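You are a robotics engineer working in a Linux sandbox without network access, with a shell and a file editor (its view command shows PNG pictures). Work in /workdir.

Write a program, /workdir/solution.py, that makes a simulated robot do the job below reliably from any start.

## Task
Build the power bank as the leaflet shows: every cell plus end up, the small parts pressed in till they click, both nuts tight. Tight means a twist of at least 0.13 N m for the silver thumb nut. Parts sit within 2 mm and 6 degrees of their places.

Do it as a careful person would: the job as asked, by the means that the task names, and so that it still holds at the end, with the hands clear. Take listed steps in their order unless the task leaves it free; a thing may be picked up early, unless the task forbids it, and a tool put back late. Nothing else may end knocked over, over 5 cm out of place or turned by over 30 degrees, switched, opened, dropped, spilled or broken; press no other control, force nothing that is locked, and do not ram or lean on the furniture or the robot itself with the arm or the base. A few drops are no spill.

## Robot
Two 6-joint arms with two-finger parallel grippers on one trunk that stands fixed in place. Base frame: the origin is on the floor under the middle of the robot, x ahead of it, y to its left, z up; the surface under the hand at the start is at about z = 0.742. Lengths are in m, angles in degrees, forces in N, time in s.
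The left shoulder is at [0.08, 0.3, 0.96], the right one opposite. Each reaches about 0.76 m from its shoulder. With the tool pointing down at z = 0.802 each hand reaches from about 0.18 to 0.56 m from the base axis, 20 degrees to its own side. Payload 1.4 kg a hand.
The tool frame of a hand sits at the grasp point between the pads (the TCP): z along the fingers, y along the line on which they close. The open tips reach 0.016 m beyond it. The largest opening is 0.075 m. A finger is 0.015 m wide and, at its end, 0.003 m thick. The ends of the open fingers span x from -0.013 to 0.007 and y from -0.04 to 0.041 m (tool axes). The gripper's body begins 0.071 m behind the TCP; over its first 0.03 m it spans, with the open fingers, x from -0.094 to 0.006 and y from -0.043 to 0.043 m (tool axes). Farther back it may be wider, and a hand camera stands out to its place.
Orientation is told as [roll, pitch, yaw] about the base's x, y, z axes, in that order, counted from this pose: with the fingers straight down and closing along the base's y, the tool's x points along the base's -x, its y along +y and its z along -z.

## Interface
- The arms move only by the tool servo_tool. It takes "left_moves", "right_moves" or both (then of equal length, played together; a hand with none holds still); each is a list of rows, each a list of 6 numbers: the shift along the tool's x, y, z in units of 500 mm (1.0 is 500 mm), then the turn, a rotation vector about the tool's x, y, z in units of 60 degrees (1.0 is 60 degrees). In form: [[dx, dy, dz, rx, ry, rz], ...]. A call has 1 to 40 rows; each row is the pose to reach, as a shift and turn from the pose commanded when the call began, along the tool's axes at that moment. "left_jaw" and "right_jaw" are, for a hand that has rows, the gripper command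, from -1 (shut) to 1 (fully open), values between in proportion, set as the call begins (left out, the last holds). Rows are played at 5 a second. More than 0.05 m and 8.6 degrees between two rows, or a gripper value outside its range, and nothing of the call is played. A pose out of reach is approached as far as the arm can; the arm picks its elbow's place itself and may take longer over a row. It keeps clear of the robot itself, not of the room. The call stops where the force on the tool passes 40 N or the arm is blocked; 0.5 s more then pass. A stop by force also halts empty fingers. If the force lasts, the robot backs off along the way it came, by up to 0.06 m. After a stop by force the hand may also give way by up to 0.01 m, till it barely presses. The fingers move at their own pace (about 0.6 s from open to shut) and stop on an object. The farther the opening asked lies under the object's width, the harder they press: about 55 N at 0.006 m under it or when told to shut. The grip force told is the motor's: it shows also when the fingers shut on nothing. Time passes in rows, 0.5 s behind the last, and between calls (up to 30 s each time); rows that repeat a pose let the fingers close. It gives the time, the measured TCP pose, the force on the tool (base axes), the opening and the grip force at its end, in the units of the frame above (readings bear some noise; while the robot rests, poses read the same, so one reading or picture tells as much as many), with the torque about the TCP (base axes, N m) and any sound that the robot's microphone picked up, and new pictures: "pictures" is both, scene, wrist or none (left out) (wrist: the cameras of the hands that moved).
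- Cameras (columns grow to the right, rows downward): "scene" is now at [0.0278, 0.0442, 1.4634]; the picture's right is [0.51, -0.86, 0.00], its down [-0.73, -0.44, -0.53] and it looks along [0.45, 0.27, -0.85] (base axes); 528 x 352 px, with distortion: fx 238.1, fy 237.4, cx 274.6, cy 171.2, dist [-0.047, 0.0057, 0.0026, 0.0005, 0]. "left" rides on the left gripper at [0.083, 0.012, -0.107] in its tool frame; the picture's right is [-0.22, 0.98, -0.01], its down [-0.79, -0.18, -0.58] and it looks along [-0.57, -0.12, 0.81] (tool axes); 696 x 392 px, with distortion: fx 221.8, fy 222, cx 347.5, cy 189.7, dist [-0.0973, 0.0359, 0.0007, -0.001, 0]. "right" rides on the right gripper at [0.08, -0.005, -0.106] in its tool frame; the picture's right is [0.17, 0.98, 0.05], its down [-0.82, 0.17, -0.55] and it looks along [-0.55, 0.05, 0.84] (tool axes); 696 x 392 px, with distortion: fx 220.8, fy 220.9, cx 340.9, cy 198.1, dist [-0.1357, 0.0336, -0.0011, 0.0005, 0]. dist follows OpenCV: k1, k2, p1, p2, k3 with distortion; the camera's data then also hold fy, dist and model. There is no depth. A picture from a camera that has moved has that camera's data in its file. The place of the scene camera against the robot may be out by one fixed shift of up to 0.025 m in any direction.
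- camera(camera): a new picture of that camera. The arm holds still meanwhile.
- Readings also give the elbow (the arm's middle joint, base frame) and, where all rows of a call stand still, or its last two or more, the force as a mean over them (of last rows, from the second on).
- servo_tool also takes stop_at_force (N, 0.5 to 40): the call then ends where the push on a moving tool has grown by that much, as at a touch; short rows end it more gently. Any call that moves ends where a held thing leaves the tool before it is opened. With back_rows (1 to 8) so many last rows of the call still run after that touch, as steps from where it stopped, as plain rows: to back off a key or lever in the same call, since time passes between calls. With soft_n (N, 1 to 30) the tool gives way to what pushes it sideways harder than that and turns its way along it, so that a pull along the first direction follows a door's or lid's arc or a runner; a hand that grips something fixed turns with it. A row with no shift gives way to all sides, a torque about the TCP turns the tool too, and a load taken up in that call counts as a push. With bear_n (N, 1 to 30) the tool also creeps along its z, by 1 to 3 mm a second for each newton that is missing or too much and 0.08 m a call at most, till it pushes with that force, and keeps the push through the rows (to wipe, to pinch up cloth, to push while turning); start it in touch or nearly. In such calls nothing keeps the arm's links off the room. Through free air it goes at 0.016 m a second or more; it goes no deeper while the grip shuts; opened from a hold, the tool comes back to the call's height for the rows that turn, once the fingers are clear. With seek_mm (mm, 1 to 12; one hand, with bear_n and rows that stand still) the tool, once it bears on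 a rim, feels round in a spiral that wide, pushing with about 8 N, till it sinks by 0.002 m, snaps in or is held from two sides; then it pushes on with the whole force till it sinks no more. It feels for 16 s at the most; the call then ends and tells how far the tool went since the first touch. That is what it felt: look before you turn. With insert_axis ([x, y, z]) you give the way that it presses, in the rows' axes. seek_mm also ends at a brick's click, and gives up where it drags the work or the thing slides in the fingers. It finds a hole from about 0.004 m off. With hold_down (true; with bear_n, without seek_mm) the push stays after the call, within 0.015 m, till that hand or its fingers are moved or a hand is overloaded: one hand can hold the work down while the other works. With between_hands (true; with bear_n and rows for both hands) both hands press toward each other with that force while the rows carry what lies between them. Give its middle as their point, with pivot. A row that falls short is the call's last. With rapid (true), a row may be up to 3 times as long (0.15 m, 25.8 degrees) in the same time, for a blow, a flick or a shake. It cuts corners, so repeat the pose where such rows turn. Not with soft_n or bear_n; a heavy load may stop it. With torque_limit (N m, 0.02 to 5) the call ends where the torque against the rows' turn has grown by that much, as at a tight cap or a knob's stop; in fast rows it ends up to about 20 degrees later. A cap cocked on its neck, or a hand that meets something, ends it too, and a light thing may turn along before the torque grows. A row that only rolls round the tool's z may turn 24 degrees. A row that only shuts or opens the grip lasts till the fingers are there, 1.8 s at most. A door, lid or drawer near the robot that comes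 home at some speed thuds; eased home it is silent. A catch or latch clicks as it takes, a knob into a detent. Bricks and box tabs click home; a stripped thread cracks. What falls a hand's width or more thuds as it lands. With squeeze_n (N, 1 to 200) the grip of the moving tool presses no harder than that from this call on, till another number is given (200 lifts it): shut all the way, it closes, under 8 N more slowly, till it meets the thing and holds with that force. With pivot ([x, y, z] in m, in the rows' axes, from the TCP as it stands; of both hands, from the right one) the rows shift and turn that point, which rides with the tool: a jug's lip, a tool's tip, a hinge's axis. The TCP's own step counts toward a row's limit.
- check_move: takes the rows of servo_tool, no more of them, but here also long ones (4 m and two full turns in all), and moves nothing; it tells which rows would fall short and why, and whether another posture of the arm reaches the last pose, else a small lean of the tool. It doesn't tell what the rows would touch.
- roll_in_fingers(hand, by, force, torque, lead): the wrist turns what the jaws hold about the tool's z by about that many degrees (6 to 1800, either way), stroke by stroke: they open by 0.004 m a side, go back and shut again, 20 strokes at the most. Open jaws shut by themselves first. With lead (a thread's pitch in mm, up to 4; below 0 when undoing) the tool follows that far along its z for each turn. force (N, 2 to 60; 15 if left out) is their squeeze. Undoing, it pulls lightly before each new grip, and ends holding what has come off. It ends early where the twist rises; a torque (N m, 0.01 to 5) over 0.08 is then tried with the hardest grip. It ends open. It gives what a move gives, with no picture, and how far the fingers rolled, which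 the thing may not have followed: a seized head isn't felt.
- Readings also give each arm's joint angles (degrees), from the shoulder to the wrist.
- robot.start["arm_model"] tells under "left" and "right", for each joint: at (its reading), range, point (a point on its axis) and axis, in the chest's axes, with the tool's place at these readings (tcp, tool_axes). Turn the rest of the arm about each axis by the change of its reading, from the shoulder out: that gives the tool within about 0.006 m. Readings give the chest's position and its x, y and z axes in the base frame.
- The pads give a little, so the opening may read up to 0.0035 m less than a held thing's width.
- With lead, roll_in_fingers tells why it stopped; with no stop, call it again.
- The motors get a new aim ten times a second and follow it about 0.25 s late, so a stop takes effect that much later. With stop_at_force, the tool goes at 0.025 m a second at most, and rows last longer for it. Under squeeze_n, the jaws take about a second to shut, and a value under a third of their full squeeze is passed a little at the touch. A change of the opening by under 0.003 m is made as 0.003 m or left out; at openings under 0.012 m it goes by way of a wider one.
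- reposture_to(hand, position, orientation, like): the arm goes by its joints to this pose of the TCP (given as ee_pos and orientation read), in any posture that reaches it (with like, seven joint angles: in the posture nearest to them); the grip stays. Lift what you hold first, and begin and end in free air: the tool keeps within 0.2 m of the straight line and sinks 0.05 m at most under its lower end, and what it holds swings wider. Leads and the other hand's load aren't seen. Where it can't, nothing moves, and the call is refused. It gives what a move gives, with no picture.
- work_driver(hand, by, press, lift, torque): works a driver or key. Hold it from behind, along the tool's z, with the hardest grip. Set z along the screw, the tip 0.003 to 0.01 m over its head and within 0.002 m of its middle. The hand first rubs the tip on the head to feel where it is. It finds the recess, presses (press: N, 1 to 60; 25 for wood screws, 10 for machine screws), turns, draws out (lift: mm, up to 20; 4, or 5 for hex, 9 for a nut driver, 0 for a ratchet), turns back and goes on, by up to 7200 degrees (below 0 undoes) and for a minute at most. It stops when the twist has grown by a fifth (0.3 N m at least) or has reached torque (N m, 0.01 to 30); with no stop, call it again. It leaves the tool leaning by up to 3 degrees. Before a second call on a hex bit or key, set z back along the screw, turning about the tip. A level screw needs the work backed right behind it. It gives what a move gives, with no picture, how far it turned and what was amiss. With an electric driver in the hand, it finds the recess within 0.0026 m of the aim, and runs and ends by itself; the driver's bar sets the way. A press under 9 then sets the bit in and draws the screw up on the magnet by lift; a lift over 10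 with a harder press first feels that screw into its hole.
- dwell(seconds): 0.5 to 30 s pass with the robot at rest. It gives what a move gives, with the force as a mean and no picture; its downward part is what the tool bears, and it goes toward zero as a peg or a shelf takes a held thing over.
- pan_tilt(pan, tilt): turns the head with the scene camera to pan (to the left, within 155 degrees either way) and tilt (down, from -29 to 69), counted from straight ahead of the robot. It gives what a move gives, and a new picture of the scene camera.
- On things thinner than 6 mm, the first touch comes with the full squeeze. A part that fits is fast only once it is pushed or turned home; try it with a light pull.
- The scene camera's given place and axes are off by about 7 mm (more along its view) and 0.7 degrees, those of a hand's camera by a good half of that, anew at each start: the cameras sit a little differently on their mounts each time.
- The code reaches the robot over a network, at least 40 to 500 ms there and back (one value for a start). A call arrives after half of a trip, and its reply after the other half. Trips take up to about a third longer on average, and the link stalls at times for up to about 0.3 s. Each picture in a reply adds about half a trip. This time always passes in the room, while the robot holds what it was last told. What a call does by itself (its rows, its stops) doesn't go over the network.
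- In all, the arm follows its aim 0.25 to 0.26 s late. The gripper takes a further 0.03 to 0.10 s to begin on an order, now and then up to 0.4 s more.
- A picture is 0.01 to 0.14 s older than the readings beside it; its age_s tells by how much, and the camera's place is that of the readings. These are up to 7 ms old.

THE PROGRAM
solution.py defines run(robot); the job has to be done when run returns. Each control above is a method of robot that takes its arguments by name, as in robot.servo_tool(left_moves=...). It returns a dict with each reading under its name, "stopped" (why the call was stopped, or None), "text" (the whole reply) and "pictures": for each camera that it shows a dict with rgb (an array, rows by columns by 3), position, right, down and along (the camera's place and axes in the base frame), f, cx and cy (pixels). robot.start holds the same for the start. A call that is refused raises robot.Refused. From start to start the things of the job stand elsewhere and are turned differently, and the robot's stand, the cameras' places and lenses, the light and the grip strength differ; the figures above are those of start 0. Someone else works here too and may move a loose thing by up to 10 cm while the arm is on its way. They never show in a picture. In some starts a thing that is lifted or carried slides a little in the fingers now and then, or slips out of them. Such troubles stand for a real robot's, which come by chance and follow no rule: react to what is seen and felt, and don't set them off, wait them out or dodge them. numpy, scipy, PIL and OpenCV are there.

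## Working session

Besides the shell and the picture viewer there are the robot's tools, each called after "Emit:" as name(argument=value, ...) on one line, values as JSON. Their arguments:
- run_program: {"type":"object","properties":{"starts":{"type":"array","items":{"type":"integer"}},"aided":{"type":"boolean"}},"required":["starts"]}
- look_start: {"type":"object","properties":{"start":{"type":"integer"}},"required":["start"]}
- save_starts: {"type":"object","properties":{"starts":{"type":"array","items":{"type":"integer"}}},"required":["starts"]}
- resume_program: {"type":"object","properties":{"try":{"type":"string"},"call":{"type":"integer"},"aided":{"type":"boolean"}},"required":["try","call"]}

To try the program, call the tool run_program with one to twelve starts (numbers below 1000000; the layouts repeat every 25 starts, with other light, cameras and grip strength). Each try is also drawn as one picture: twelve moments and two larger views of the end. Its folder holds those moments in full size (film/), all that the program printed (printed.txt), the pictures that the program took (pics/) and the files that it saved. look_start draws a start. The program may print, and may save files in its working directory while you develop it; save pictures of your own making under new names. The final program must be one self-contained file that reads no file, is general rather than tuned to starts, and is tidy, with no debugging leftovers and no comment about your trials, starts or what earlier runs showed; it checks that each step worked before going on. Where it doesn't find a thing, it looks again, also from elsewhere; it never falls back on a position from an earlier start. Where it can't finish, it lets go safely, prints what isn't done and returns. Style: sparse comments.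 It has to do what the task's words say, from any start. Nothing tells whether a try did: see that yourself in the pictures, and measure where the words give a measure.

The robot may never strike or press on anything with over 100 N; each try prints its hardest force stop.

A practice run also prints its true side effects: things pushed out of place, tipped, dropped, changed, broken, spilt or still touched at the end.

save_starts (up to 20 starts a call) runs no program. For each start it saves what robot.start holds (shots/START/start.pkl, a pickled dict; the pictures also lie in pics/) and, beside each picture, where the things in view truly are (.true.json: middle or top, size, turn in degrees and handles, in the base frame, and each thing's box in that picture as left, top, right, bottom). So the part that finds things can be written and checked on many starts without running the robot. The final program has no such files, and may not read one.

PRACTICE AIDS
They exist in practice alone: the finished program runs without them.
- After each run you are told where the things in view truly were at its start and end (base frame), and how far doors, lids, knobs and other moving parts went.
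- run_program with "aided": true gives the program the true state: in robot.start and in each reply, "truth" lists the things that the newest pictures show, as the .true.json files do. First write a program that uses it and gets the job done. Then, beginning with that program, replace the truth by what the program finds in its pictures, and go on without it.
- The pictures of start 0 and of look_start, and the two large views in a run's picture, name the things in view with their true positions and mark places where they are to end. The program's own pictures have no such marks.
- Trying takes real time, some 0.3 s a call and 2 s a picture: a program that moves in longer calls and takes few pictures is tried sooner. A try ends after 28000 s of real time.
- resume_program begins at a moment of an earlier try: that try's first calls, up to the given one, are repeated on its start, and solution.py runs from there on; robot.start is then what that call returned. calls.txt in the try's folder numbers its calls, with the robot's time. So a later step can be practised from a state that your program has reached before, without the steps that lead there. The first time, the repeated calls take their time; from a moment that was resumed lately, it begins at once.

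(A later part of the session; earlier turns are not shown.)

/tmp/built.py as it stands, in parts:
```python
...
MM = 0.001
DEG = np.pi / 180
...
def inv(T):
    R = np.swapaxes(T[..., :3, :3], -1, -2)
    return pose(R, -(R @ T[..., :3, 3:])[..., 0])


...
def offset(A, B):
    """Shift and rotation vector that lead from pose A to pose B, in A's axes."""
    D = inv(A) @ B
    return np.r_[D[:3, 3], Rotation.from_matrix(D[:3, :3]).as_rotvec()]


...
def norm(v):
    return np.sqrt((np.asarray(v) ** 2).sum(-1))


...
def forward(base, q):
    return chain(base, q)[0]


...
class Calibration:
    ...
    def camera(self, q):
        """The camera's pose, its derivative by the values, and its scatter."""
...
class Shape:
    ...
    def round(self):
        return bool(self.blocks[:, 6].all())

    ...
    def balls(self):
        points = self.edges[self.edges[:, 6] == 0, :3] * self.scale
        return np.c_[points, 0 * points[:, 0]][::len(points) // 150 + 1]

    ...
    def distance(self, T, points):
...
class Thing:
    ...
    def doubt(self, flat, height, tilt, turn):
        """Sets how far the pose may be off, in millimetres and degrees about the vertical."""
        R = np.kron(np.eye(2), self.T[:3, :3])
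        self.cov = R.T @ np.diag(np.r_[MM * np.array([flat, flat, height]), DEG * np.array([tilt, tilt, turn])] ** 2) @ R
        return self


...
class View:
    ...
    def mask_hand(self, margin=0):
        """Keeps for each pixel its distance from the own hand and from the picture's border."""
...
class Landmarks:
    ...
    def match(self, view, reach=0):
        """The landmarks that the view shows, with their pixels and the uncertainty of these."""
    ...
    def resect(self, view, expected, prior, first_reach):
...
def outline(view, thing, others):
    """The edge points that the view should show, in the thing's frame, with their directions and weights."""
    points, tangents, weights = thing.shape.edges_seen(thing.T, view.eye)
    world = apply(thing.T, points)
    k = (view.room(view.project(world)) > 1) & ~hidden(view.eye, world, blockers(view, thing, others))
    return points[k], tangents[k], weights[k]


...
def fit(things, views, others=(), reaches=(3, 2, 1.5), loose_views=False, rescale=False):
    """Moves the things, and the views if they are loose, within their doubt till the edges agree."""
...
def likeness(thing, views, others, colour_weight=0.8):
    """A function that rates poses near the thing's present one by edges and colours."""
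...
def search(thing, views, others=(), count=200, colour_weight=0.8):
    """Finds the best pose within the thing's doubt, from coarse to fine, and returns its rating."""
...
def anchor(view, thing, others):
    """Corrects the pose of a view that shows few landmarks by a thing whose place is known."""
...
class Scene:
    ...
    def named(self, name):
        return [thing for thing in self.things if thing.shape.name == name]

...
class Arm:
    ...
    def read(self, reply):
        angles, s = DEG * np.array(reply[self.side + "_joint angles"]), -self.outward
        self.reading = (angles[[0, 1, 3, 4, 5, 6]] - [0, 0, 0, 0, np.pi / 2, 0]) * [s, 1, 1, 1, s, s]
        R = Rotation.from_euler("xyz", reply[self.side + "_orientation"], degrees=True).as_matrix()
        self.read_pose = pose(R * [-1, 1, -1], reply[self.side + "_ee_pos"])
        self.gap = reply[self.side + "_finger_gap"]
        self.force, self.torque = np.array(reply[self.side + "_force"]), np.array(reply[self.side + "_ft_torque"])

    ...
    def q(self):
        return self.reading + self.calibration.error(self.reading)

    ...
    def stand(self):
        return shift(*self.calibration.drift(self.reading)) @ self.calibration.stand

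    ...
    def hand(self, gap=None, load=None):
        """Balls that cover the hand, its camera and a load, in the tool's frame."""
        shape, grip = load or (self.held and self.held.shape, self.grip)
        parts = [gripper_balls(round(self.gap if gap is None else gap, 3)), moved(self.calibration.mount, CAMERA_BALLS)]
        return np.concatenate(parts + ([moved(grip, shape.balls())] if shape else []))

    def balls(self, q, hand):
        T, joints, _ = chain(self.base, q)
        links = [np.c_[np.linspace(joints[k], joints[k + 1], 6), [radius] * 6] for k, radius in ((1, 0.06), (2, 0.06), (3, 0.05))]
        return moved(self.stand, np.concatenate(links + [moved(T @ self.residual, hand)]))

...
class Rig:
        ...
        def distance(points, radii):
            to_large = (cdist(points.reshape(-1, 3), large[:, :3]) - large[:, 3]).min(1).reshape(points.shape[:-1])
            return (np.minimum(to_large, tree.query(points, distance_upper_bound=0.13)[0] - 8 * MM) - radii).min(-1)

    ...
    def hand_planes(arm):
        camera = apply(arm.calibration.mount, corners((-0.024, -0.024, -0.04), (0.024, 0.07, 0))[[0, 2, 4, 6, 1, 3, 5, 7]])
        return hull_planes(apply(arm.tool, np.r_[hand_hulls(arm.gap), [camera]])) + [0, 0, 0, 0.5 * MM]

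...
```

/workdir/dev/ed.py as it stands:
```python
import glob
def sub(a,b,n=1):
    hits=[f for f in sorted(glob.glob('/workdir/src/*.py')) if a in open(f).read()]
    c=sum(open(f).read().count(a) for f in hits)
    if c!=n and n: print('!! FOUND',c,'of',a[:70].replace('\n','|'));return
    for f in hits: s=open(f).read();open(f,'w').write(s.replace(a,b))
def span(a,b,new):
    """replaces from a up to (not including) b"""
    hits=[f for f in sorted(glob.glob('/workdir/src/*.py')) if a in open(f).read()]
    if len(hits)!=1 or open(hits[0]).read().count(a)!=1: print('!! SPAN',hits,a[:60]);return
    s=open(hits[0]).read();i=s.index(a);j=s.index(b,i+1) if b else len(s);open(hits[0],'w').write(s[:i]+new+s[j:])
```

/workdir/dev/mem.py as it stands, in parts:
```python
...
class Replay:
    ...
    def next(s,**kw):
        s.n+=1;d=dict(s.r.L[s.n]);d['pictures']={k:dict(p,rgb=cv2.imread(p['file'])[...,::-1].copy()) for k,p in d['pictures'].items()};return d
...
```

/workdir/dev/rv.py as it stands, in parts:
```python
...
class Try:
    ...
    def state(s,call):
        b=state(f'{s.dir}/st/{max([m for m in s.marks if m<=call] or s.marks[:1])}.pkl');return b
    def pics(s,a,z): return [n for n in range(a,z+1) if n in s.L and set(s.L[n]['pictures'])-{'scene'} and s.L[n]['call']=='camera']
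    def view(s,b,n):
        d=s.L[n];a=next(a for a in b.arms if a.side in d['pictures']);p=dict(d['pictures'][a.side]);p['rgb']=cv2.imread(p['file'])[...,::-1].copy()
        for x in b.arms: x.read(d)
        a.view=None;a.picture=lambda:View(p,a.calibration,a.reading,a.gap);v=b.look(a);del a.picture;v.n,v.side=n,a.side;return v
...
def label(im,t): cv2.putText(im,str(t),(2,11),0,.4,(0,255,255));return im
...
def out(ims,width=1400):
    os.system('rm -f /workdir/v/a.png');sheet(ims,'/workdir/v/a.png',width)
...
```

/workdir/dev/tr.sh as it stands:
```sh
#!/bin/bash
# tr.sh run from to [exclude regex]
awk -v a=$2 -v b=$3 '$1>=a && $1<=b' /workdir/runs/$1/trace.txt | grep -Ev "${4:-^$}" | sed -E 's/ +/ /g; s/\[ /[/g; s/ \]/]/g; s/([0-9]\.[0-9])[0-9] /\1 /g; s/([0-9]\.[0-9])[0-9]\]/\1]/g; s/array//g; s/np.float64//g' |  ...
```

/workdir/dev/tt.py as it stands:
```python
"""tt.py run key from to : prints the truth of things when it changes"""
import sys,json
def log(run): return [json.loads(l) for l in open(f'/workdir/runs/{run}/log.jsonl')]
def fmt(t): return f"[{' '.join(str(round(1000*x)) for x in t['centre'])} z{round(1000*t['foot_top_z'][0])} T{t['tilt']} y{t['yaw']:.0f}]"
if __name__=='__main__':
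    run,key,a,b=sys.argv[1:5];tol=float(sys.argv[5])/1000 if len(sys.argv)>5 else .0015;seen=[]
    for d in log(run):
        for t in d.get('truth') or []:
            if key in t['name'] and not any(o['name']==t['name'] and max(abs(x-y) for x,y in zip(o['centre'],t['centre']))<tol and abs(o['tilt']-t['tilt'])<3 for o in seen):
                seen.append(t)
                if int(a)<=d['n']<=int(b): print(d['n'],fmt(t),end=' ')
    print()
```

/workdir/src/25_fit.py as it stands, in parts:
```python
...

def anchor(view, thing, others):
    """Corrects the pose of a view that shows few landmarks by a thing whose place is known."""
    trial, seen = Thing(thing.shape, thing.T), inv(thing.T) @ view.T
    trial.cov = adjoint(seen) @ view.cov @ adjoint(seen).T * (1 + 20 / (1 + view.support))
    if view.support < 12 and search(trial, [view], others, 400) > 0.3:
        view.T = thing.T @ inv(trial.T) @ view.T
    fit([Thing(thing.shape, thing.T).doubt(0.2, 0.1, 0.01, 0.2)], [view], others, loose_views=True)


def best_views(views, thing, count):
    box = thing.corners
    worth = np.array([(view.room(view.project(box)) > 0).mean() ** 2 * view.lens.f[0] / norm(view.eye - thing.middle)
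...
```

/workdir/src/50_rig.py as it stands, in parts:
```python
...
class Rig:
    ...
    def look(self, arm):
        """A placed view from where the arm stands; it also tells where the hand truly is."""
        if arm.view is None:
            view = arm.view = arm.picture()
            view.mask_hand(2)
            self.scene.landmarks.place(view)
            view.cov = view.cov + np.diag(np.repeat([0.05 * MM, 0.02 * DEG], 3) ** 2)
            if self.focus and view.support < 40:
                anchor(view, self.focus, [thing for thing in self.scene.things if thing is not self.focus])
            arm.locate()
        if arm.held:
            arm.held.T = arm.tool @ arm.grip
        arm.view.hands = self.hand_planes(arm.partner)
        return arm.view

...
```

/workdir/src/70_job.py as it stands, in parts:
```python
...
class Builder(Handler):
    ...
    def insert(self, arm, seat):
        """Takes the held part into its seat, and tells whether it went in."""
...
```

```bash
cd /workdir && cp -r src /tmp/src_056 && python - <<'E'
import sys;sys.path.insert(0,'dev')
from ed import *
sub('''def anchor(view, thing, others):
    """Corrects the pose of a view that shows few landmarks by a thing whose place is known."""
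''','''def anchor(view, thing, others, fixed):
    """Corrects the pose of a view that shows few landmarks by a thing whose place is known; a fixed thing overrules them."""
''')
sub('''        view.T = thing.T @ inv(trial.T) @ view.T
    fit([Thing(thing.shape, thing.T).doubt(0.2''','''        view.T = thing.T @ inv(trial.T) @ view.T
    elif fixed and likeness(thing, [view], others)(thing.T[None], 0)[0] < 0.15:
        trial = Thing(thing.shape, thing.T).doubt(8, 3, 0.7, 1.5)
        if search(trial, [view], others, 600) > 0.45:
            view.T = thing.T @ inv(trial.T) @ view.T
    fit([Thing(thing.shape, thing.T).doubt(0.2''')
sub('''                anchor(view, self.focus, [thing for thing in self.scene.things if thing is not self.focus])
''','''                others = [thing for thing in self.scene.things if thing is not self.focus]
                anchor(view, self.focus, others, self.focus in self.scene.stack)
''')
E
W=170 dev/tr.sh 056_start504 1330 1462 "trim|miss|stroke" | head -60
timeout 300 dev/r <<'E'
from rv import *
import time
for run,s,a,z in (('056.511',1284,1280,1309),('056.504',1400,1440,1460)):
    t=Try(run);b=t.state(s)
    top=b.scene.named('top plate')[0];others=[x for x in b.scene.things if x is not top]
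    for n in t.pics(a,z):
        b.focus=top;t0=time.time()
        v=t.view(b,n);a_=b.arms[v.side=='right']
        kin=a_.stand@forward(a_.base,a_.q)
        r0=likeness(top,[v],others)(top.T[None],0)[0]
        print(n,v.side,round(v.support),((v.tool-kin)[:3,3]/MM).round(1),(offset(kin,v.tool)[3:]/DEG).round(1),round(r0,2),round(time.time()-t0,2))
E
```

```text
1333 sunk [0.4 -0.5 -0.1]
1334 seen [-0. -0.1 0.] 0.5 0.7 4
1336 gap 54.0 54.4
1337 gauge [0.4 0. -1.1 0.5 -0.5 -0.1] [55] 0.7 None
1337 ADV 13 top plate t 4339 cpu 357
1338 gauge [0.4 0.8 0.7 0.2 0.2 -0.4] [57, 46] 0.7 (([0.1, 0.2, 0.2]), 0.67, [211, 222], (0.32))
1341 gauge [-0.7 -0.3 -0.8 -0.8 0.1 0.2] [58, 49] 0.7 (([-0.1, -0.1, -0.]), 0.66, [209, 229], (0.32))
1341 driven 0.3 1.4 0.2
1345 inspect top plate [-0. -0.5 2.1 0. 0. 0.2] [59, 58, 49] 0.5 0
1345 ADV 13 top plate t 4350 cpu 359
1345 plan top plate [488.4 -114.6 846.] right 1.9 20
1348 seen [0. 0. -0.] 0.5 0.7 3
1352 seen [-0. -0. -0.] 0.5 0.7 4
1354 gap 54.0 54.4
1355 gauge [0.5 0.1 0.2 0.2 -0. -0.1] [56] 0.8 None
1355 ADV 13 top plate t 4375 cpu 360
1356 gauge [-0.1 0.3 -0. -0.3 0. -0.4] [59, 49] 0.8 (([0.1, -0.1, -0.]), 0.63, [208, 230], (0.32))
1359 gauge [0.4 -0.2 0.2 -0.1 -0. 0.4] [59, 50] 0.8 (([-0. , -0.2, 0.3]), 0.68, [208, 232], (0.32))
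1359 driven 0.9 1.2 0.1
1363 inspect top plate [-1.2 -0.4 1.5 -0.3 0.2 0.4] [59, 58, 49] 0.5 0
1363 ADV 13 top plate t 4386 cpu 361
1363 plan top plate [488.6 -113.5 845.4] right 2.4 15
1366 seen [-0. 0. -0.1] 0.5 0.8 3
1370 seen [0. 0.2 -0.1] 0.5 0.8 3
1372 gap 54.0 54.4
1373 gauge [0.4 0.2 -0.5 0.3 -0.5 -0.1] [52] 0.8 None
1373 ADV 13 top plate t 4412 cpu 362
1374 gauge [0.7 0.5 0.8 0.1 -0.2 -0.2] [59, 49] 0.7 (([0. , -0. , -0.2]), 0.63, [207, 220], (0.32))
1377 gauge [-0.2 -0.1 -0.2 -0. 0.1 -0.1] [58, 49] 0.7 (([-0.2, 0. , 0.]), 0.65, [208, 219], (0.32))
1377 driven 0.8 1.8 0.8
1381 inspect top plate [-0.5 -0.2 1.7 0.4 -0.1 0.2] [59, 57, 48] 0.5 0
1381 ADV 13 top plate t 4423 cpu 364
1381 plan top plate [488.6 -113.9 845.6] right 2.4 45
1384 seen [0. 0.1 -0.] 0.5 0.7 3
1386 seen [-0. 0.2 -0.] 0.5 0.7 2
1388 gap 54.0 54.4
1389 gauge [0.1 0. -0. -0.2 0. -0.4] [47] 0.6 None
1389 ADV 13 top plate t 4446 cpu 365
1393 gauge [1.3 -0.4 0.3 0.6 -0.2 0.2] [27, 21] 0.4 (([0.4, 0.4, -0.4]), 0.56, [189, 143], (0.19))
1396 gauge [-0. -0.8 -0.1 0.3 -0.1 1.] [26, 19] 0.4 (([0. , 0.6, -0.4]), 0.63, [186, 165], (0.19))
1396 driven 2.8 0.3 1.7
1400 inspect top plate [-0.3 -1.2 1.9 0.1 0.1 0.2] [64, 58, 51] 0.6 0
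1400 ADV 13 top plate t 4474 cpu 367
1400 plan top plate [488.4 -114.7 845.8] right 1.9 20
1404 seen [0. 0.1 -0.] 0.5 0.8 3
1408 seen [-0. 0.1 -0.1] 0.5 0.8 3
1410 gap 53.8 54.4
1411 gauge [-1. 0.3 -1.5 0.3 -0.4 0.1] [56] 0.7 None
1411 ADV 13 top plate t 4509 cpu 369
1414 astray [20.6 15.7 3.7] 0.1 0.13
1414 gauge [0. 0. 0.1 -0.2 0.1 -0.1] [30, 25] 0.4 (([-0.6, -0.2, -0.1]), 0.13, [204, 213], (0.32))
1414 astray [6.1 14.4 1.4] 0.1 0.29
1414 gauge [-0.1 0. 0. -0.8 0.1 -0.1] [29, 23] 0.4 (([0.1, -0.2, 0.1]), 0.19, [205, 211], (0.32))
1414 driven 1.7 1.3 0.6
1418 astray [6.4 14.2 2.] 0.1 0.25
1418 inspect top plate [-2. -1.2 0.5 -1. 0.9 0.4] [30, 28, 25] 0.3 0
1418 inspect top plate [-2.2 -1.2 0.3 -1.2 1. 0.3] [33, 29, 25] 0.3 0
1418 ADV 13 top plate t 4523 cpu 371
1418 plan top plate [488.4 -112.1 844.2] right 2.4 35
1420 seen [-0.2 -0.5 0.2] 0.5 0.7 2
1280 right 95 [-0.7  2.2 -0.8] [-0.1 -0.4 -0.2] 0.56 0.08
1281 left 31 [-0.1  0.2 -0.8] [ 0.2 -0.1 -0.1] 0.6 0.17
1287 right 25 [ 0.2 -0.9 -0.4] [ 0.6 -0.1  0.1] 0.63 0.22
1289 right 25 [-0.1 -0.3 -1. ] [ 0.7 -0.6  0.1] 0.67 0.22
1291 right 23 [-0.5  0.3 -1.9] [-0.   0.  -0.2] 0.61 0.23
1293 right 24 [ 0.3 -0.7 -0.9] [ 0.6 -0.4  0.4] 0.62 0.22
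1304 left 193 [ 0.3 -0.4 -0.6] [ 0.3 -0.1  0.2] 0.53 0.08
1305 right 26 [-0.3 -0.7 -2.5] [ 0.4 -0.4  0.3] 0.61 0.22
1307 right 22 [ 0.6  2.1 -1.3] [ 0.1 -0.3  0.1] 0.66 0.17
1309 left 68 [ 0.2  0.6 -1.1] [ 0.1 -0.1 -0. ] 0.66 0.07
1441 right 3 [-0.7  1.2  0.3] [ 0.3 -0.1  0.2] 0.59 0.13
1444 right 1 [ 2.4  3.3 -1.7] [-0.6 -0.5  0.1] 0.44 0.19
1446 right 2 [ 1.2  1.4 -1.1] [ 0.  0. -0.] 0.09 0.15
1448 right 2 [ 1.6  1.  -0.5] [ 0.1 -0.  -0. ] 0.12 0.16
1451 right 1 [ 1.2  2.2 -1.1] [-0.   0.  -0.2] 0.09 0.17
1453 right 482 [-25.3  20.   -0.6] [-1.5 -0.  -3.1] 0.06 0.4
1455 right 480 [-25.2  19.7  -0.6] [-1.4 -0.  -3.1] 0.06 0.39
1456 left 125 [-31.1  21.6   1. ] [-1.8  0.5 -2.5] 0.04 0.19
1458 right 499 [-25.7  20.9  -0.9] [-1.5 -0.1 -3.2] 0.06 0.39
1460 right 488 [-26.1  20.9  -0.8] [-1.5  0.  -3.1] 0.06 0.39
```

```bash
cd /workdir && sed -n 100,226p src/20_map.py && cat src/02_calib.py
```

```text
            points.append((a[0][k] + b[0][best[k]]) / 2)
    if len(points) < 100:
        raise Trouble("the hand cameras see too little of the table")
    sightings = np.array(seen_in), np.arange(len(rays)) // 2, np.array(rays)
    points, _, pixels = adjust(views, np.array(points), sightings, (30, 15, 8, 4, 2, 1, 1, 0.5, 0.5, 0.5))
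    heights = points[pixels[::2] < 0.7, 2]
    return np.percentile(heights[abs(heights - TABLE_GUESS) < 0.035], 25)


class Landmarks:
    """Small flat patches of the room, by which each new picture is placed."""

    FIELDS = "points", "axes", "patches", "origins", "scatter"

    def __init__(self):
        self.points, self.axes, self.patches = np.zeros((0, 3)), np.zeros((0, 2, 3)), np.zeros((0, 3, len(PATCH)), "f")
        self.origins, self.scatter = np.zeros((0, 3)), np.zeros((0, 3, 3))

    def keep(self, chosen):
        for name in self.FIELDS:
            setattr(self, name, getattr(self, name)[chosen])

    def extend(self, view, others, normal, depths):
        """Adds the corners of the view that other views show on one of the planes normal . x = depth."""
        grey, free = view.grey(), (view.free > 7).astype(np.uint8)
        for u, v in view.project(self.points[self.comparable(view, 1.5, 35 * DEG)[0]]).astype(int):
            cv2.circle(free, (int(u), int(v)), 6, 0, -1)
        strength = cv2.cornerMinEigenVal(grey / np.median(grey), 5) * free
        v, u = np.nonzero((strength == cv2.dilate(strength, np.ones((7, 7)))) & (strength > 3e-4))
        uv = np.c_[u, v][np.argsort(-strength[v, u])[:250]].astype(np.float32)
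        rays = view.rays(uv[:, None] + [[0, 0], [1, 0], [0, 1]])
        steep = unit(rays[:, 0]) @ normal < -0.3
        uv, rays = uv[steep], rays[steep]
        spots = view.eye + (rays / (rays @ normal)[..., None])[:, None] * (depths - view.eye @ normal)[:, None, None]
        points, axes = spots[:, :, 0], spots[:, :, 1:] - spots[:, :, :1]
        around = uv[:, None] + PATCH
        patch, votes = standardise(sample(grey, around)), np.zeros(points.shape[:2])
        for other in others:
            at = other.project(points)
            k = (other.room(at) > 6) & (norm(unit(points - view.eye) - unit(points - other.eye)) > 0.08)
            grid = at[k][:, None].astype("f") + PATCH @ other.slopes(points[k], axes[k]).astype("f")
            likeness = np.einsum("nk,nk->n", standardise(sample(other.grey(), grid)), patch[np.nonzero(k)[0]])
            votes[k] += np.maximum(likeness - 0.75, 0)
        best = np.arange(len(uv)), votes.argmax(1)
        points, axes = points[best], axes[best]
        good = (votes[best] > 0.33) & (norm(points - view.eye) < 0.65)
        gradients = [standardise(sample(grey, around + d)) - standardise(sample(grey, around - d)) for d in np.eye(2) / 2]
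        new = (points, axes, np.stack([patch] + gradients, 1), np.tile(view.eye, (len(uv), 1)),
               np.tile(np.eye(3) * MM ** 2, (len(uv), 1, 1)))
        for name, values in zip(self.FIELDS, new):
            setattr(self, name, np.concatenate([getattr(self, name), values[good]]))

    def comparable(self, view, zoom, angle):
        uv, warp = view.project(self.points), view.slopes(self.points, self.axes)
        stretch = np.linalg.svd(warp, compute_uv=False)
        turn = norm(unit(self.origins - self.points) - unit(view.eye - self.points))
        k = np.flatnonzero((view.room(uv) > 2 + 5 * stretch[:, 0]) & (stretch[:, 0] < zoom) & (stretch[:, 1] > 0.5)
                           & (turn < angle))
        return k, uv[k], warp[k], stretch[k].mean(1)

    def match(self, view, reach=0):
        """The landmarks that the view shows, with their pixels and the uncertainty of these."""
        k, start, warp, zoom = self.comparable(view, 3.5, 65 * DEG)
        blurs = view.grey(), view.grey(1.3), view.grey(2.2)
        stack, level = np.concatenate(blurs), np.digitize(zoom, (1.4, 2.2))[:, None] * [0, len(view.rgb)]
        grid, (patch, gradients) = PATCH @ warp.astype("f"), np.split(self.patches[k], [1], axis=1)

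        def seen(at):
            return standardise(sample(stack, (at + level).astype("f")[:, None] + grid))

        shifts = 2.0 * np.array(list(itertools.product(range(-reach, reach + 1), repeat=2)))
        uv = start + shifts[np.argmax([(seen(start + d) * patch[:, 0]).sum(1) for d in shifts], axis=0)]
        softness = np.linalg.inv(gradients @ np.swapaxes(gradients, 1, 2) + 1e-4 * np.eye(2))
        for _ in range(7):
            step = (patch - seen(uv)[:, None]) @ np.swapaxes(gradients, 1, 2) @ softness
            uv = uv + (np.clip(step, -1, 1) @ warp)[:, 0]
        likeness = (seen(uv) * patch[:, 0]).sum(1)
        good = (likeness > 0.92) & (norm(uv - start) < 3 + 2 * reach)
        cov = np.swapaxes(warp, 1, 2) @ softness @ warp * (0.1 * (1.01 - likeness))[:, None, None] + 0.02 * np.eye(2)
        return k[good], uv[good], cov[good]

    def refine(self, views):
        found = [self.match(view) for view in views]
        seen_in = np.concatenate([np.full(len(k), i) for i, (k, _, _) in enumerate(found)])
        seen = np.concatenate([k for k, _, _ in found])
        rays = np.concatenate([view.lens.rays(uv) for view, (_, uv, _) in zip(views, found)])
        self.points, self.scatter, pixels = adjust(views, self.points, (seen_in, seen, rays), (1, 0.5, 0.3, 0.3))
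        close, total = (np.bincount(seen, w, len(self.points)) for w in (pixels < 0.5, None))
        self.keep((close >= 3) & (close >= 0.7 * total))
        trace("refine", len(self.points), len(seen), np.percentile(pixels, [50, 90]), np.bincount(seen_in).min())

    def resect(self, view, expected, prior, first_reach):
        view.T = expected
        for reach, tolerances in ((first_reach, np.geomspace(6 * first_reach, 2, 3 + first_reach // 2)), (0, (2, 1.5, 1.5))):
            k, uv, cov = self.match(view, reach)
            points = self.points[k]
            J = np.swapaxes(view.slopes(points, MM * view.T[:3, :3].T), 1, 2) / MM
            by_point = J @ view.T[:3, :3].T
            whiten = np.linalg.inv(np.linalg.cholesky(cov + by_point @ self.scatter[k] @ np.swapaxes(by_point, 1, 2)))
            J = whiten @ np.concatenate([-J, J @ skew(apply(inv(view.T), points))], 2)
            for tolerance in tolerances:
                error = (whiten @ (view.project(points) - uv)[..., None])[..., 0]
                weight = 1 / (1 + (norm(error) / tolerance) ** 2)
                A = (J * weight[:, None, None]).reshape(-1, 6)
                pull = A.T @ (error * weight[:, None]).ravel() + prior @ offset(expected, view.T)
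                view.cov = np.linalg.inv(A.T @ A + prior)
                view.T = view.T @ nudge(-view.cov @ pull)
        view.support = weight.sum()
        return view.support, view.T, view.cov

    def place(self, view):
        """Sets the view's pose, and lets its arm's calibration learn from it."""
        def surprise():
            return offset(expected, view.T) @ prior @ offset(expected, view.T)

        c = view.calibration
        expected, G, play = c.camera(view.q)
        prior = np.linalg.inv(play + G @ c.cov @ G.T)
        best = self.resect(view, expected, prior, 2)
        if best[0] < 40 or surprise() > 25:
            wide = self.resect(view, expected, prior / 25, 9 if best[0] < 40 else 2)
            best = wide if wide[0] > max(1.07 * best[0] + 0.5, 5) else best
        view.support, view.T, view.cov = best
        if norm(view.q - c.last_lesson) > 8 * DEG and view.support > 20:
            gain = c.cov @ G.T @ np.linalg.inv(G @ c.cov @ G.T + (play + view.cov) * max(surprise() / 12, 1))
            c.values = c.values + gain @ offset(expected, view.T)
            c.cov, c.last_lesson = c.cov - gain @ G @ c.cov, view.q


class Calibration:
    """Where a hand and its camera truly are for given joint readings."""

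    PLAY = DEG * np.array([0.12, 0.05, 0.05, 0.08, 0.1, 0.1])
    FLOOR = np.diag(np.repeat([0.3 * MM, 0.04 * DEG], 3) ** 2)

    def __init__(self, base, mount):
        self.base, self.given_mount, self.mount = base, mount, mount
        # Per joint: offset, sag per newton metre, backlash. Then the camera's place on its bracket, and the drifts.
        self.prior = DEG * np.r_[np.zeros(6), 0, 0.05, 0.05, 0.2, 0.3, 0.3, np.zeros(3), 0.1, 0.08, 0.05, np.zeros(15)]
        self.spread = np.r_[DEG * np.r_[np.full(6, 3.0), np.repeat([0.03, 0.2], 3), np.repeat([0.01, 0.1], 3)],
                            np.repeat([3.5 * MM, 0.25 * DEG, 5 * MM, 4 * MM, 5 * MM], 3)]
        self.values, self.cov = self.prior.copy(), np.diag(self.spread ** 2)
        self.last_lesson, self.white, self.stand = np.zeros(6), np.full(3, 150.0), np.eye(4)

    @property
    def bracket(self):
        """The camera's place at the end of the arm; the mount is its place against the fingers."""
        return self.given_mount @ nudge(self.values[18:24])

    def causes(self, q):
        load = gravity_torque(self.base, q + self.values[:6])
        return np.c_[np.eye(6), np.diag(load), np.diag(np.tanh(load / [1, 1, 1, 0.05, 0.05, 0.02]))]

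    def error(self, q):
        return self.causes(q) @ self.values[:18]

    @staticmethod
    def stretch(q):
        slight, strong = (np.maximum(bend - q[..., 2], 0) / (bend - 15 * DEG) for bend in (70 * DEG, 45 * DEG))
        return np.stack([slight, strong, slight * (abs(q[..., 0]) - 0.4)], -1)

    def drift(self, q):
        """How far the hand strays as the elbow straightens."""
        return self.stretch(q) @ self.values[24:].reshape(3, 3)

    def camera(self, q):
        """The camera's pose, its derivative by the values, and its scatter."""
        true = q + self.error(q)
        T = forward(self.base, true) @ self.bracket
        J = np.kron(np.eye(2), T[:3, :3].T) @ jacobian(self.base, true, T[:3, 3])
        G = np.c_[J @ self.causes(q), np.eye(6), np.kron(self.stretch(q), np.eye(6, 3) @ T[:3, :3].T)]
        return shift(*self.drift(q)) @ self.stand @ T, G, (J * self.PLAY ** 2) @ J.T + self.FLOOR
```

```bash
cd /workdir && timeout 300 dev/r <<'E'
from rv import *
t=Try('056.504');b=t.state(1381)
ims=[]
b.focus=None
for n in t.pics(1389,1419):
    v=t.view(b,n);a_=b.arms[v.side=='right']
    kin=a_.stand@forward(a_.base,a_.q)
    print(n,v.side,round(v.support),((v.tool-kin)[:3,3]/MM).round(1),(offset(kin,v.tool)[3:]/DEG).round(1),'board clearance',[round(float((bd.shape.distance(bd.T,(B:=a_.balls(a_.q,a_.hand()))[:,:3])-B[:,3]).min()/MM)) for bd in b.scene.boards])
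    if v.side=='left' or n in(1391,1413): ims.append(label(cv2.resize(cv2.imread(t.L[n]['pictures'][v.side]['file']),(464,261)),f'{n}{v.side[0]}'))
out(ims[:9])
E
sed -n 1388,1416p runs/056_start504/calls.txt | tr '\n' ';'
```

```text
1389 right 1 [ 0.3  2.3 -0. ] [ 0.1 -0.  -0.1] board clearance [169, 391, 510]
1392 right 2 [ 0.5  1.9 -0.1] [ 0.1  0.  -0.1] board clearance [169, 391, 511]
1393 left 9 [ 12.9   5.4 -18.9] [-1.1 -0.4  0.7] board clearance [195, 671, 205]
1395 right 1 [0.7 1.9 0. ] [ 0.1 -0.  -0.1] board clearance [169, 391, 511]
1396 left 9 [ 12.9   5.2 -18.8] [-1.1 -0.4  0.7] board clearance [195, 671, 205]
1399 left 1 [ 0.4  0.1 -1.2] [0.1 0.1 0. ] board clearance [213, 673, 205]
1400 right 2 [1.1 1.4 0.1] [ 0.2 -0.  -0.1] board clearance [175, 398, 510]
1404 right 3 [ 0.2  1.1 -1.5] [ 0.1  0.1 -0. ] board clearance [176, 435, 466]
1406 right 4 [ 0.5  2.7 -0.8] [ 0.1 -0.1 -0.1] board clearance [164, 429, 465]
1408 right 3 [-0.3  2.5 -1.4] [ 0.   0.  -0.1] board clearance [164, 427, 467]
1411 right 5 [ 0.2  3.  -2.4] [-0.   0.1 -0.1] board clearance [170, 428, 466]
1413 right 6 [ 0.3  3.  -2.4] [-0.  0. -0.] board clearance [170, 428, 466]
1414 left 115 [-22.1  25.8   0.9] [-0.6  1.1 -2.7] board clearance [267, 747, 205]
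1417 left 128 [-25.3  25.3   1.1] [-1.   0.6 -2.6] board clearance [269, 747, 205]
1418 right 2 [ 0.4  2.1 -0.9] [ 0.1 -0.  -0.1] board clearance [177, 435, 466]
1388 4445.6 s servo_tool;1389 4446.3 s camera;1390 4456.5 s servo_tool;1391 4463.1 s servo_tool;1392 4463.7 s camera;1393 4464.8 s camera;1394 4467.4 s servo_tool;1395 4468.0 s camera;1396 4469.3 s camera;1397 4472.2 s servo_tool;1398 4474.1 s servo_tool;1399 4474.7 s camera;1400 4476.0 s camera;1401 4484.1 s servo_tool;1402 4485.9 s servo_tool;1403 4489.8 s servo_tool;1404 4490.5 s camera;1405 4496.6 s servo_tool;1406 4497.3 s camera;1407 4502.4 s servo_tool;1408 4503.1 s camera;1409 4507.5 s servo_tool;1410 4509.3 s servo_tool;1411 4510.0 s camera;1412 4515.8 s servo_tool;1413 4516.4 s camera;1414 4517.6 s camera;1415 4521.0 s servo_tool;1416 4522.8 s servo_tool;
```

View /workdir/v/a.png

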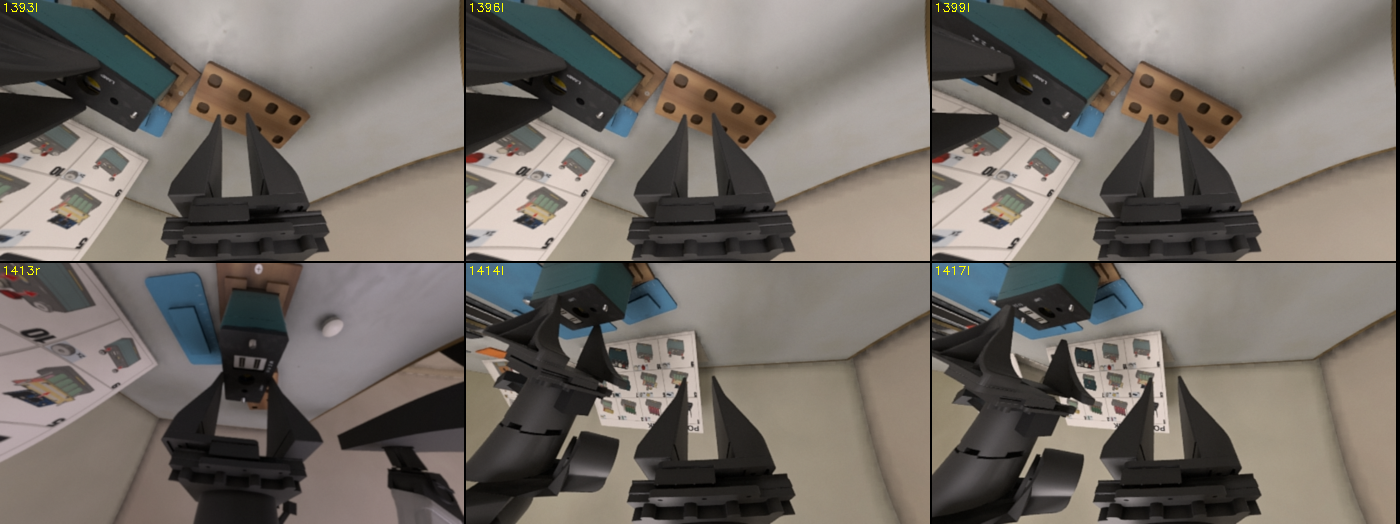

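```bash
cd /workdir && timeout 200 dev/r <<'E'
from rv import *
import copy
t=Try('056.504');b=t.state(800);b.focus=None
cal=[(a.calibration.values.copy(),a.calibration.cov.copy()) for a in b.arms]
P=b.scene.landmarks.points
grp=np.zeros(len(P),int)
for i,bd in enumerate(b.scene.boards[:-1]): grp[(abs(bd.shape.distance(bd.T,P))<.006)&(P[:,2]>b.scene.level+.008)]=i+1
print(np.bincount(grp),[bd.T[:3,3].round(2) for bd in b.scene.boards])
for n in t.pics(800,1460)[::4]+t.pics(1660,1700)[::4]:
    for a,(x,c) in zip(b.arms,cal): a.calibration.values,a.calibration.cov=x.copy(),c.copy()
    v=t.view(b,n);a_=b.arms[v.side=='right']
    kin=a_.stand@forward(a_.base,a_.q)
    k=b.scene.landmarks.match(v)[0]
    if v.support>12: print(n,v.side[0],round(v.support),((v.tool-kin)[:3,3]/MM).round(0),np.bincount(grp[k],minlength=3),end=' | ')
E
grep "ADV" runs/056_start504/trace.txt | awk '{if($3!=p)print $1,$3,$4; p=$3}' | tr '\n' ';'
```

```text
[444 767  38] [array([ 0.69, -0.28,  0.87]), array([ 0.57, -0.75,  0.84]), array([ 0.49, -0.11,  0.75])]
802 l 171 [ 0.  1. -1.] [ 34 194   0] | 810 r 198 [ 2.  1. -2.] [ 57 191   0] | 821 r 20 [-10.  12.  -3.] [ 0 29  0] | 832 r 20 [-17.  14.  -5.] [ 0 30  0] | 847 r 50 [ 0. 15. -1.] [ 1 71  0] | 878 r 17 [ 1.  9. -0.] [ 0 24  0] | 889 r 19 [1. 9. 1.] [ 0 26  0] | 904 r 47 [-5. 17. -3.] [ 0 72  0] | 924 r 26 [2. 1. 0.] [ 1 34  0] | 963 r 55 [ 5.  8. -2.] [ 0 69  0] | 972 r 15 [-2. 12. -2.] [ 0 20  0] | 1058 l 62 [-15.  22.   6.] [  1 234   0] | 1380 l 12 [-1. -2. -0.] [17  0  0] | 1396 l 14 [ 5. -3. -3.] [28  0  0] | 1414 l 112 [-21.  26.   1.] [  0 197   0] | 1458 r 499 [-26.  21.  -1.] [  2 563   0] | 1662 r 13 [ 1.  2. -2.] [19  0  0] | 145 1 pink;188 2 pink;285 3 pink;420 4 green;461 5 green;507 6 green;564 7 green;625 8 contact;663 9 charge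;708 10 lamp;770 11 port;803 12 sleeve;1117 13 top;1430 14 nut;1884 15 nut;
```

```bash
cd /workdir && cat > /tmp/wide.py <<'E'
from rv import *
import sys,os,time
def job(run):
    t=Try(run);rows=[];m0=None;count=0;t0=time.time()
    for n in t.pics(60,3000)[::5]:
        m=max([k for k in t.marks if k<=n] or t.marks[:1])
        if m!=m0: b=t.state(m);m0=m
        d=t.L[n];a=next(a for a in b.arms if a.side in d['pictures']);p=dict(d['pictures'][a.side]);p['rgb']=cv2.imread(p['file'])[...,::-1].copy()
        for x in b.arms: x.read(d)
        v=View(p,a.calibration,a.reading,a.gap);v.mask_hand(2);c=a.calibration;L=b.scene.landmarks
        expected,G,play=c.camera(v.q);prior=np.linalg.inv(play+G@c.cov@G.T)
        sur=lambda T:offset(expected,T)@prior@offset(expected,T)
        best=L.resect(v,expected,prior,2);count+=1
        if not(best[0]<40 or sur(best[1])>25): continue
        tn=v.tool
        wide=L.resect(v,expected,prior/25,9 if best[0]<40 else 2)
        if wide[0]<=max(1.07*best[0]+.5,5): continue
        dist=norm((v.tool-tn)[:3,3])/MM
        if dist<3: continue
        v.hands=b.hand_planes(a.partner);R=[]
        for T in (best[1],wide[1]):
            v.T=T;s=w=0
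            for th in [*b.scene.stack,*b.scene.named('jig')]:
                if th.radius>.03:
                    k=len(outline(v,th,b.scene.things)[0])
                    if k>10: s+=k*likeness(th,[v],b.scene.things,0)(th.T[None],0)[0];w+=k
            R.append(round(s/max(w,1),2))
        print(run[4:],n,a.side[0],'sup',round(best[0]),round(wide[0]),'sur',round(sur(best[1])),round(sur(wide[1])),'mm',round(dist),'elbow',round(a.q[2]/DEG),'rate',*R,w,flush=True)
    print('#',run,count,round(time.time()-t0),flush=True)
for r in os.environ['RUNS'].split(): job('056.'+r)
E
(RUNS="500 501 502 503 505 506" timeout 200 dev/r < /tmp/wide.py > /tmp/w1.txt 2>&1 &) ; RUNS="511 510 509 508 507" timeout 200 dev/r < /tmp/wide.py > /tmp/w2.txt 2>&1; sleep 8; cat /tmp/w1.txt /tmp/w2.txt | head -120
```

```text
# 056.500 77 8
# 056.501 74 8
# 056.502 82 8
# 056.503 93 10
# 056.505 91 9
506 1158 l sup 0 39 sur 0 907 mm 12 elbow 56 rate 0.0 0.0 0
506 1168 l sup 0 32 sur 0 1324 mm 16 elbow 55 rate 0.0 0.0 0
506 1182 l sup 0 20 sur 0 758 mm 20 elbow 33 rate 0.0 0.0 0
506 1192 l sup 0 12 sur 0 275 mm 8 elbow 49 rate 0.0 0.0 0
506 1223 l sup 26 37 sur 2 542 mm 6 elbow 89 rate 0.55 0.49 689
506 1234 r sup 31 60 sur 19 2792 mm 23 elbow 101 rate 0.35 0.21 710
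506 1268 l sup 16 290 sur 20 2439 mm 28 elbow 19 rate 0.19 0.08 638
506 1289 r sup 12 78 sur 4 3057 mm 21 elbow 43 rate 0.47 0.08 595
506 1299 r sup 52 96 sur 28 550 mm 10 elbow 69 rate 0.5 0.24 666
506 1312 r sup 6 8 sur 1 62 mm 8 elbow 34 rate 0.54 0.45 502
# 056.506 107 12
511 573 r sup 6 26 sur 2 570 mm 9 elbow 90 rate 0.51 0.16 878
511 729 r sup 5 26 sur 0 361 mm 8 elbow 77 rate 0.38 0.03 522
511 739 r sup 7 27 sur 2 509 mm 7 elbow 75 rate 0.35 0.05 516
511 748 r sup 8 22 sur 1 575 mm 7 elbow 72 rate 0.29 0.03 482
511 760 r sup 8 24 sur 1 653 mm 8 elbow 71 rate 0.26 0.02 491
511 768 r sup 8 25 sur 1 567 mm 8 elbow 76 rate 0.34 0.02 492
511 780 r sup 8 24 sur 1 544 mm 7 elbow 74 rate 0.33 0.02 488
511 794 r sup 8 21 sur 2 521 mm 7 elbow 72 rate 0.39 0.03 495
511 805 r sup 10 24 sur 0 582 mm 7 elbow 68 rate 0.41 0.02 484
511 813 r sup 8 21 sur 0 530 mm 8 elbow 72 rate 0.48 0.01 503
511 823 r sup 10 24 sur 1 520 mm 7 elbow 70 rate 0.37 0.0 484
511 834 r sup 8 21 sur 1 527 mm 7 elbow 68 rate 0.39 0.01 533
511 847 r sup 12 18 sur 3 399 mm 7 elbow 67 rate 0.37 0.07 490
511 917 r sup 0 20 sur 0 385 mm 9 elbow 60 rate 0.4 0.12 552
511 937 r sup 0 21 sur 0 396 mm 9 elbow 59 rate 0.45 0.11 548
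511 957 r sup 1 9 sur 0 366 mm 8 elbow 69 rate 0.54 0.02 425
511 1102 r sup 6 15 sur 1 235 mm 4 elbow 98 rate 0.54 0.13 597
511 1116 r sup 5 19 sur 2 331 mm 6 elbow 96 rate 0.45 0.09 584
511 1174 r sup 3 14 sur 1 325 mm 8 elbow 89 rate 0.46 0.12 596
511 1184 r sup 2 11 sur 2 168 mm 6 elbow 92 rate 0.47 0.24 616
511 1207 r sup 2 12 sur 1 174 mm 6 elbow 92 rate 0.46 0.23 613
511 1410 r sup 6 24 sur 1 360 mm 8 elbow 68 rate 0.6 0.04 504
511 1527 r sup 31 55 sur 3 545 mm 8 elbow 89 rate 0.56 0.21 501
511 1688 r sup 4 24 sur 1 400 mm 8 elbow 67 rate 0.6 0.04 506
511 1812 r sup 3 31 sur 1 462 mm 9 elbow 82 rate 0.63 0.12 265
# 056.511 157 23
510 732 r sup 1 31 sur 2 89 mm 10 elbow 20 rate 0.0 0.0 0
510 810 l sup 4 6 sur 0 56 mm 4 elbow 75 rate 0.0 0.0 0
510 1755 r sup 0 42 sur 0 112 mm 8 elbow 23 rate 0.0 0.0 0
510 1860 l sup 7 10 sur 0 99 mm 11 elbow 44 rate 0.44 0.08 351
# 056.510 138 15
509 563 r sup 2 27 sur 4 105 mm 4 elbow 38 rate 0.48 0.47 596
509 605 r sup 0 7 sur 0 51 mm 5 elbow 40 rate 0.37 0.48 269
509 615 r sup 5 6 sur 12 66 mm 4 elbow 40 rate 0.4 0.25 232
509 881 r sup 15 20 sur 8 134 mm 6 elbow 24 rate 0.15 0.36 359
509 891 r sup 0 14 sur 0 105 mm 8 elbow 21 rate 0.07 0.39 356
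509 1248 r sup 0 9 sur 0 62 mm 8 elbow 34 rate 0.15 0.2 406
509 1289 r sup 0 8 sur 0 49 mm 7 elbow 32 rate 0.23 0.12 409
509 1299 r sup 0 7 sur 0 43 mm 7 elbow 35 rate 0.31 0.17 504
509 1342 r sup 0 10 sur 0 93 mm 8 elbow 38 rate 0.07 0.13 387
509 1394 r sup 0 6 sur 0 51 mm 7 elbow 32 rate 0.1 0.18 366
# 056.509 132 13
# 056.508 77 7
507 593 r sup 4 7 sur 4 50 mm 4 elbow 35 rate 0.0 0.0 0
# 056.507 90 7
```

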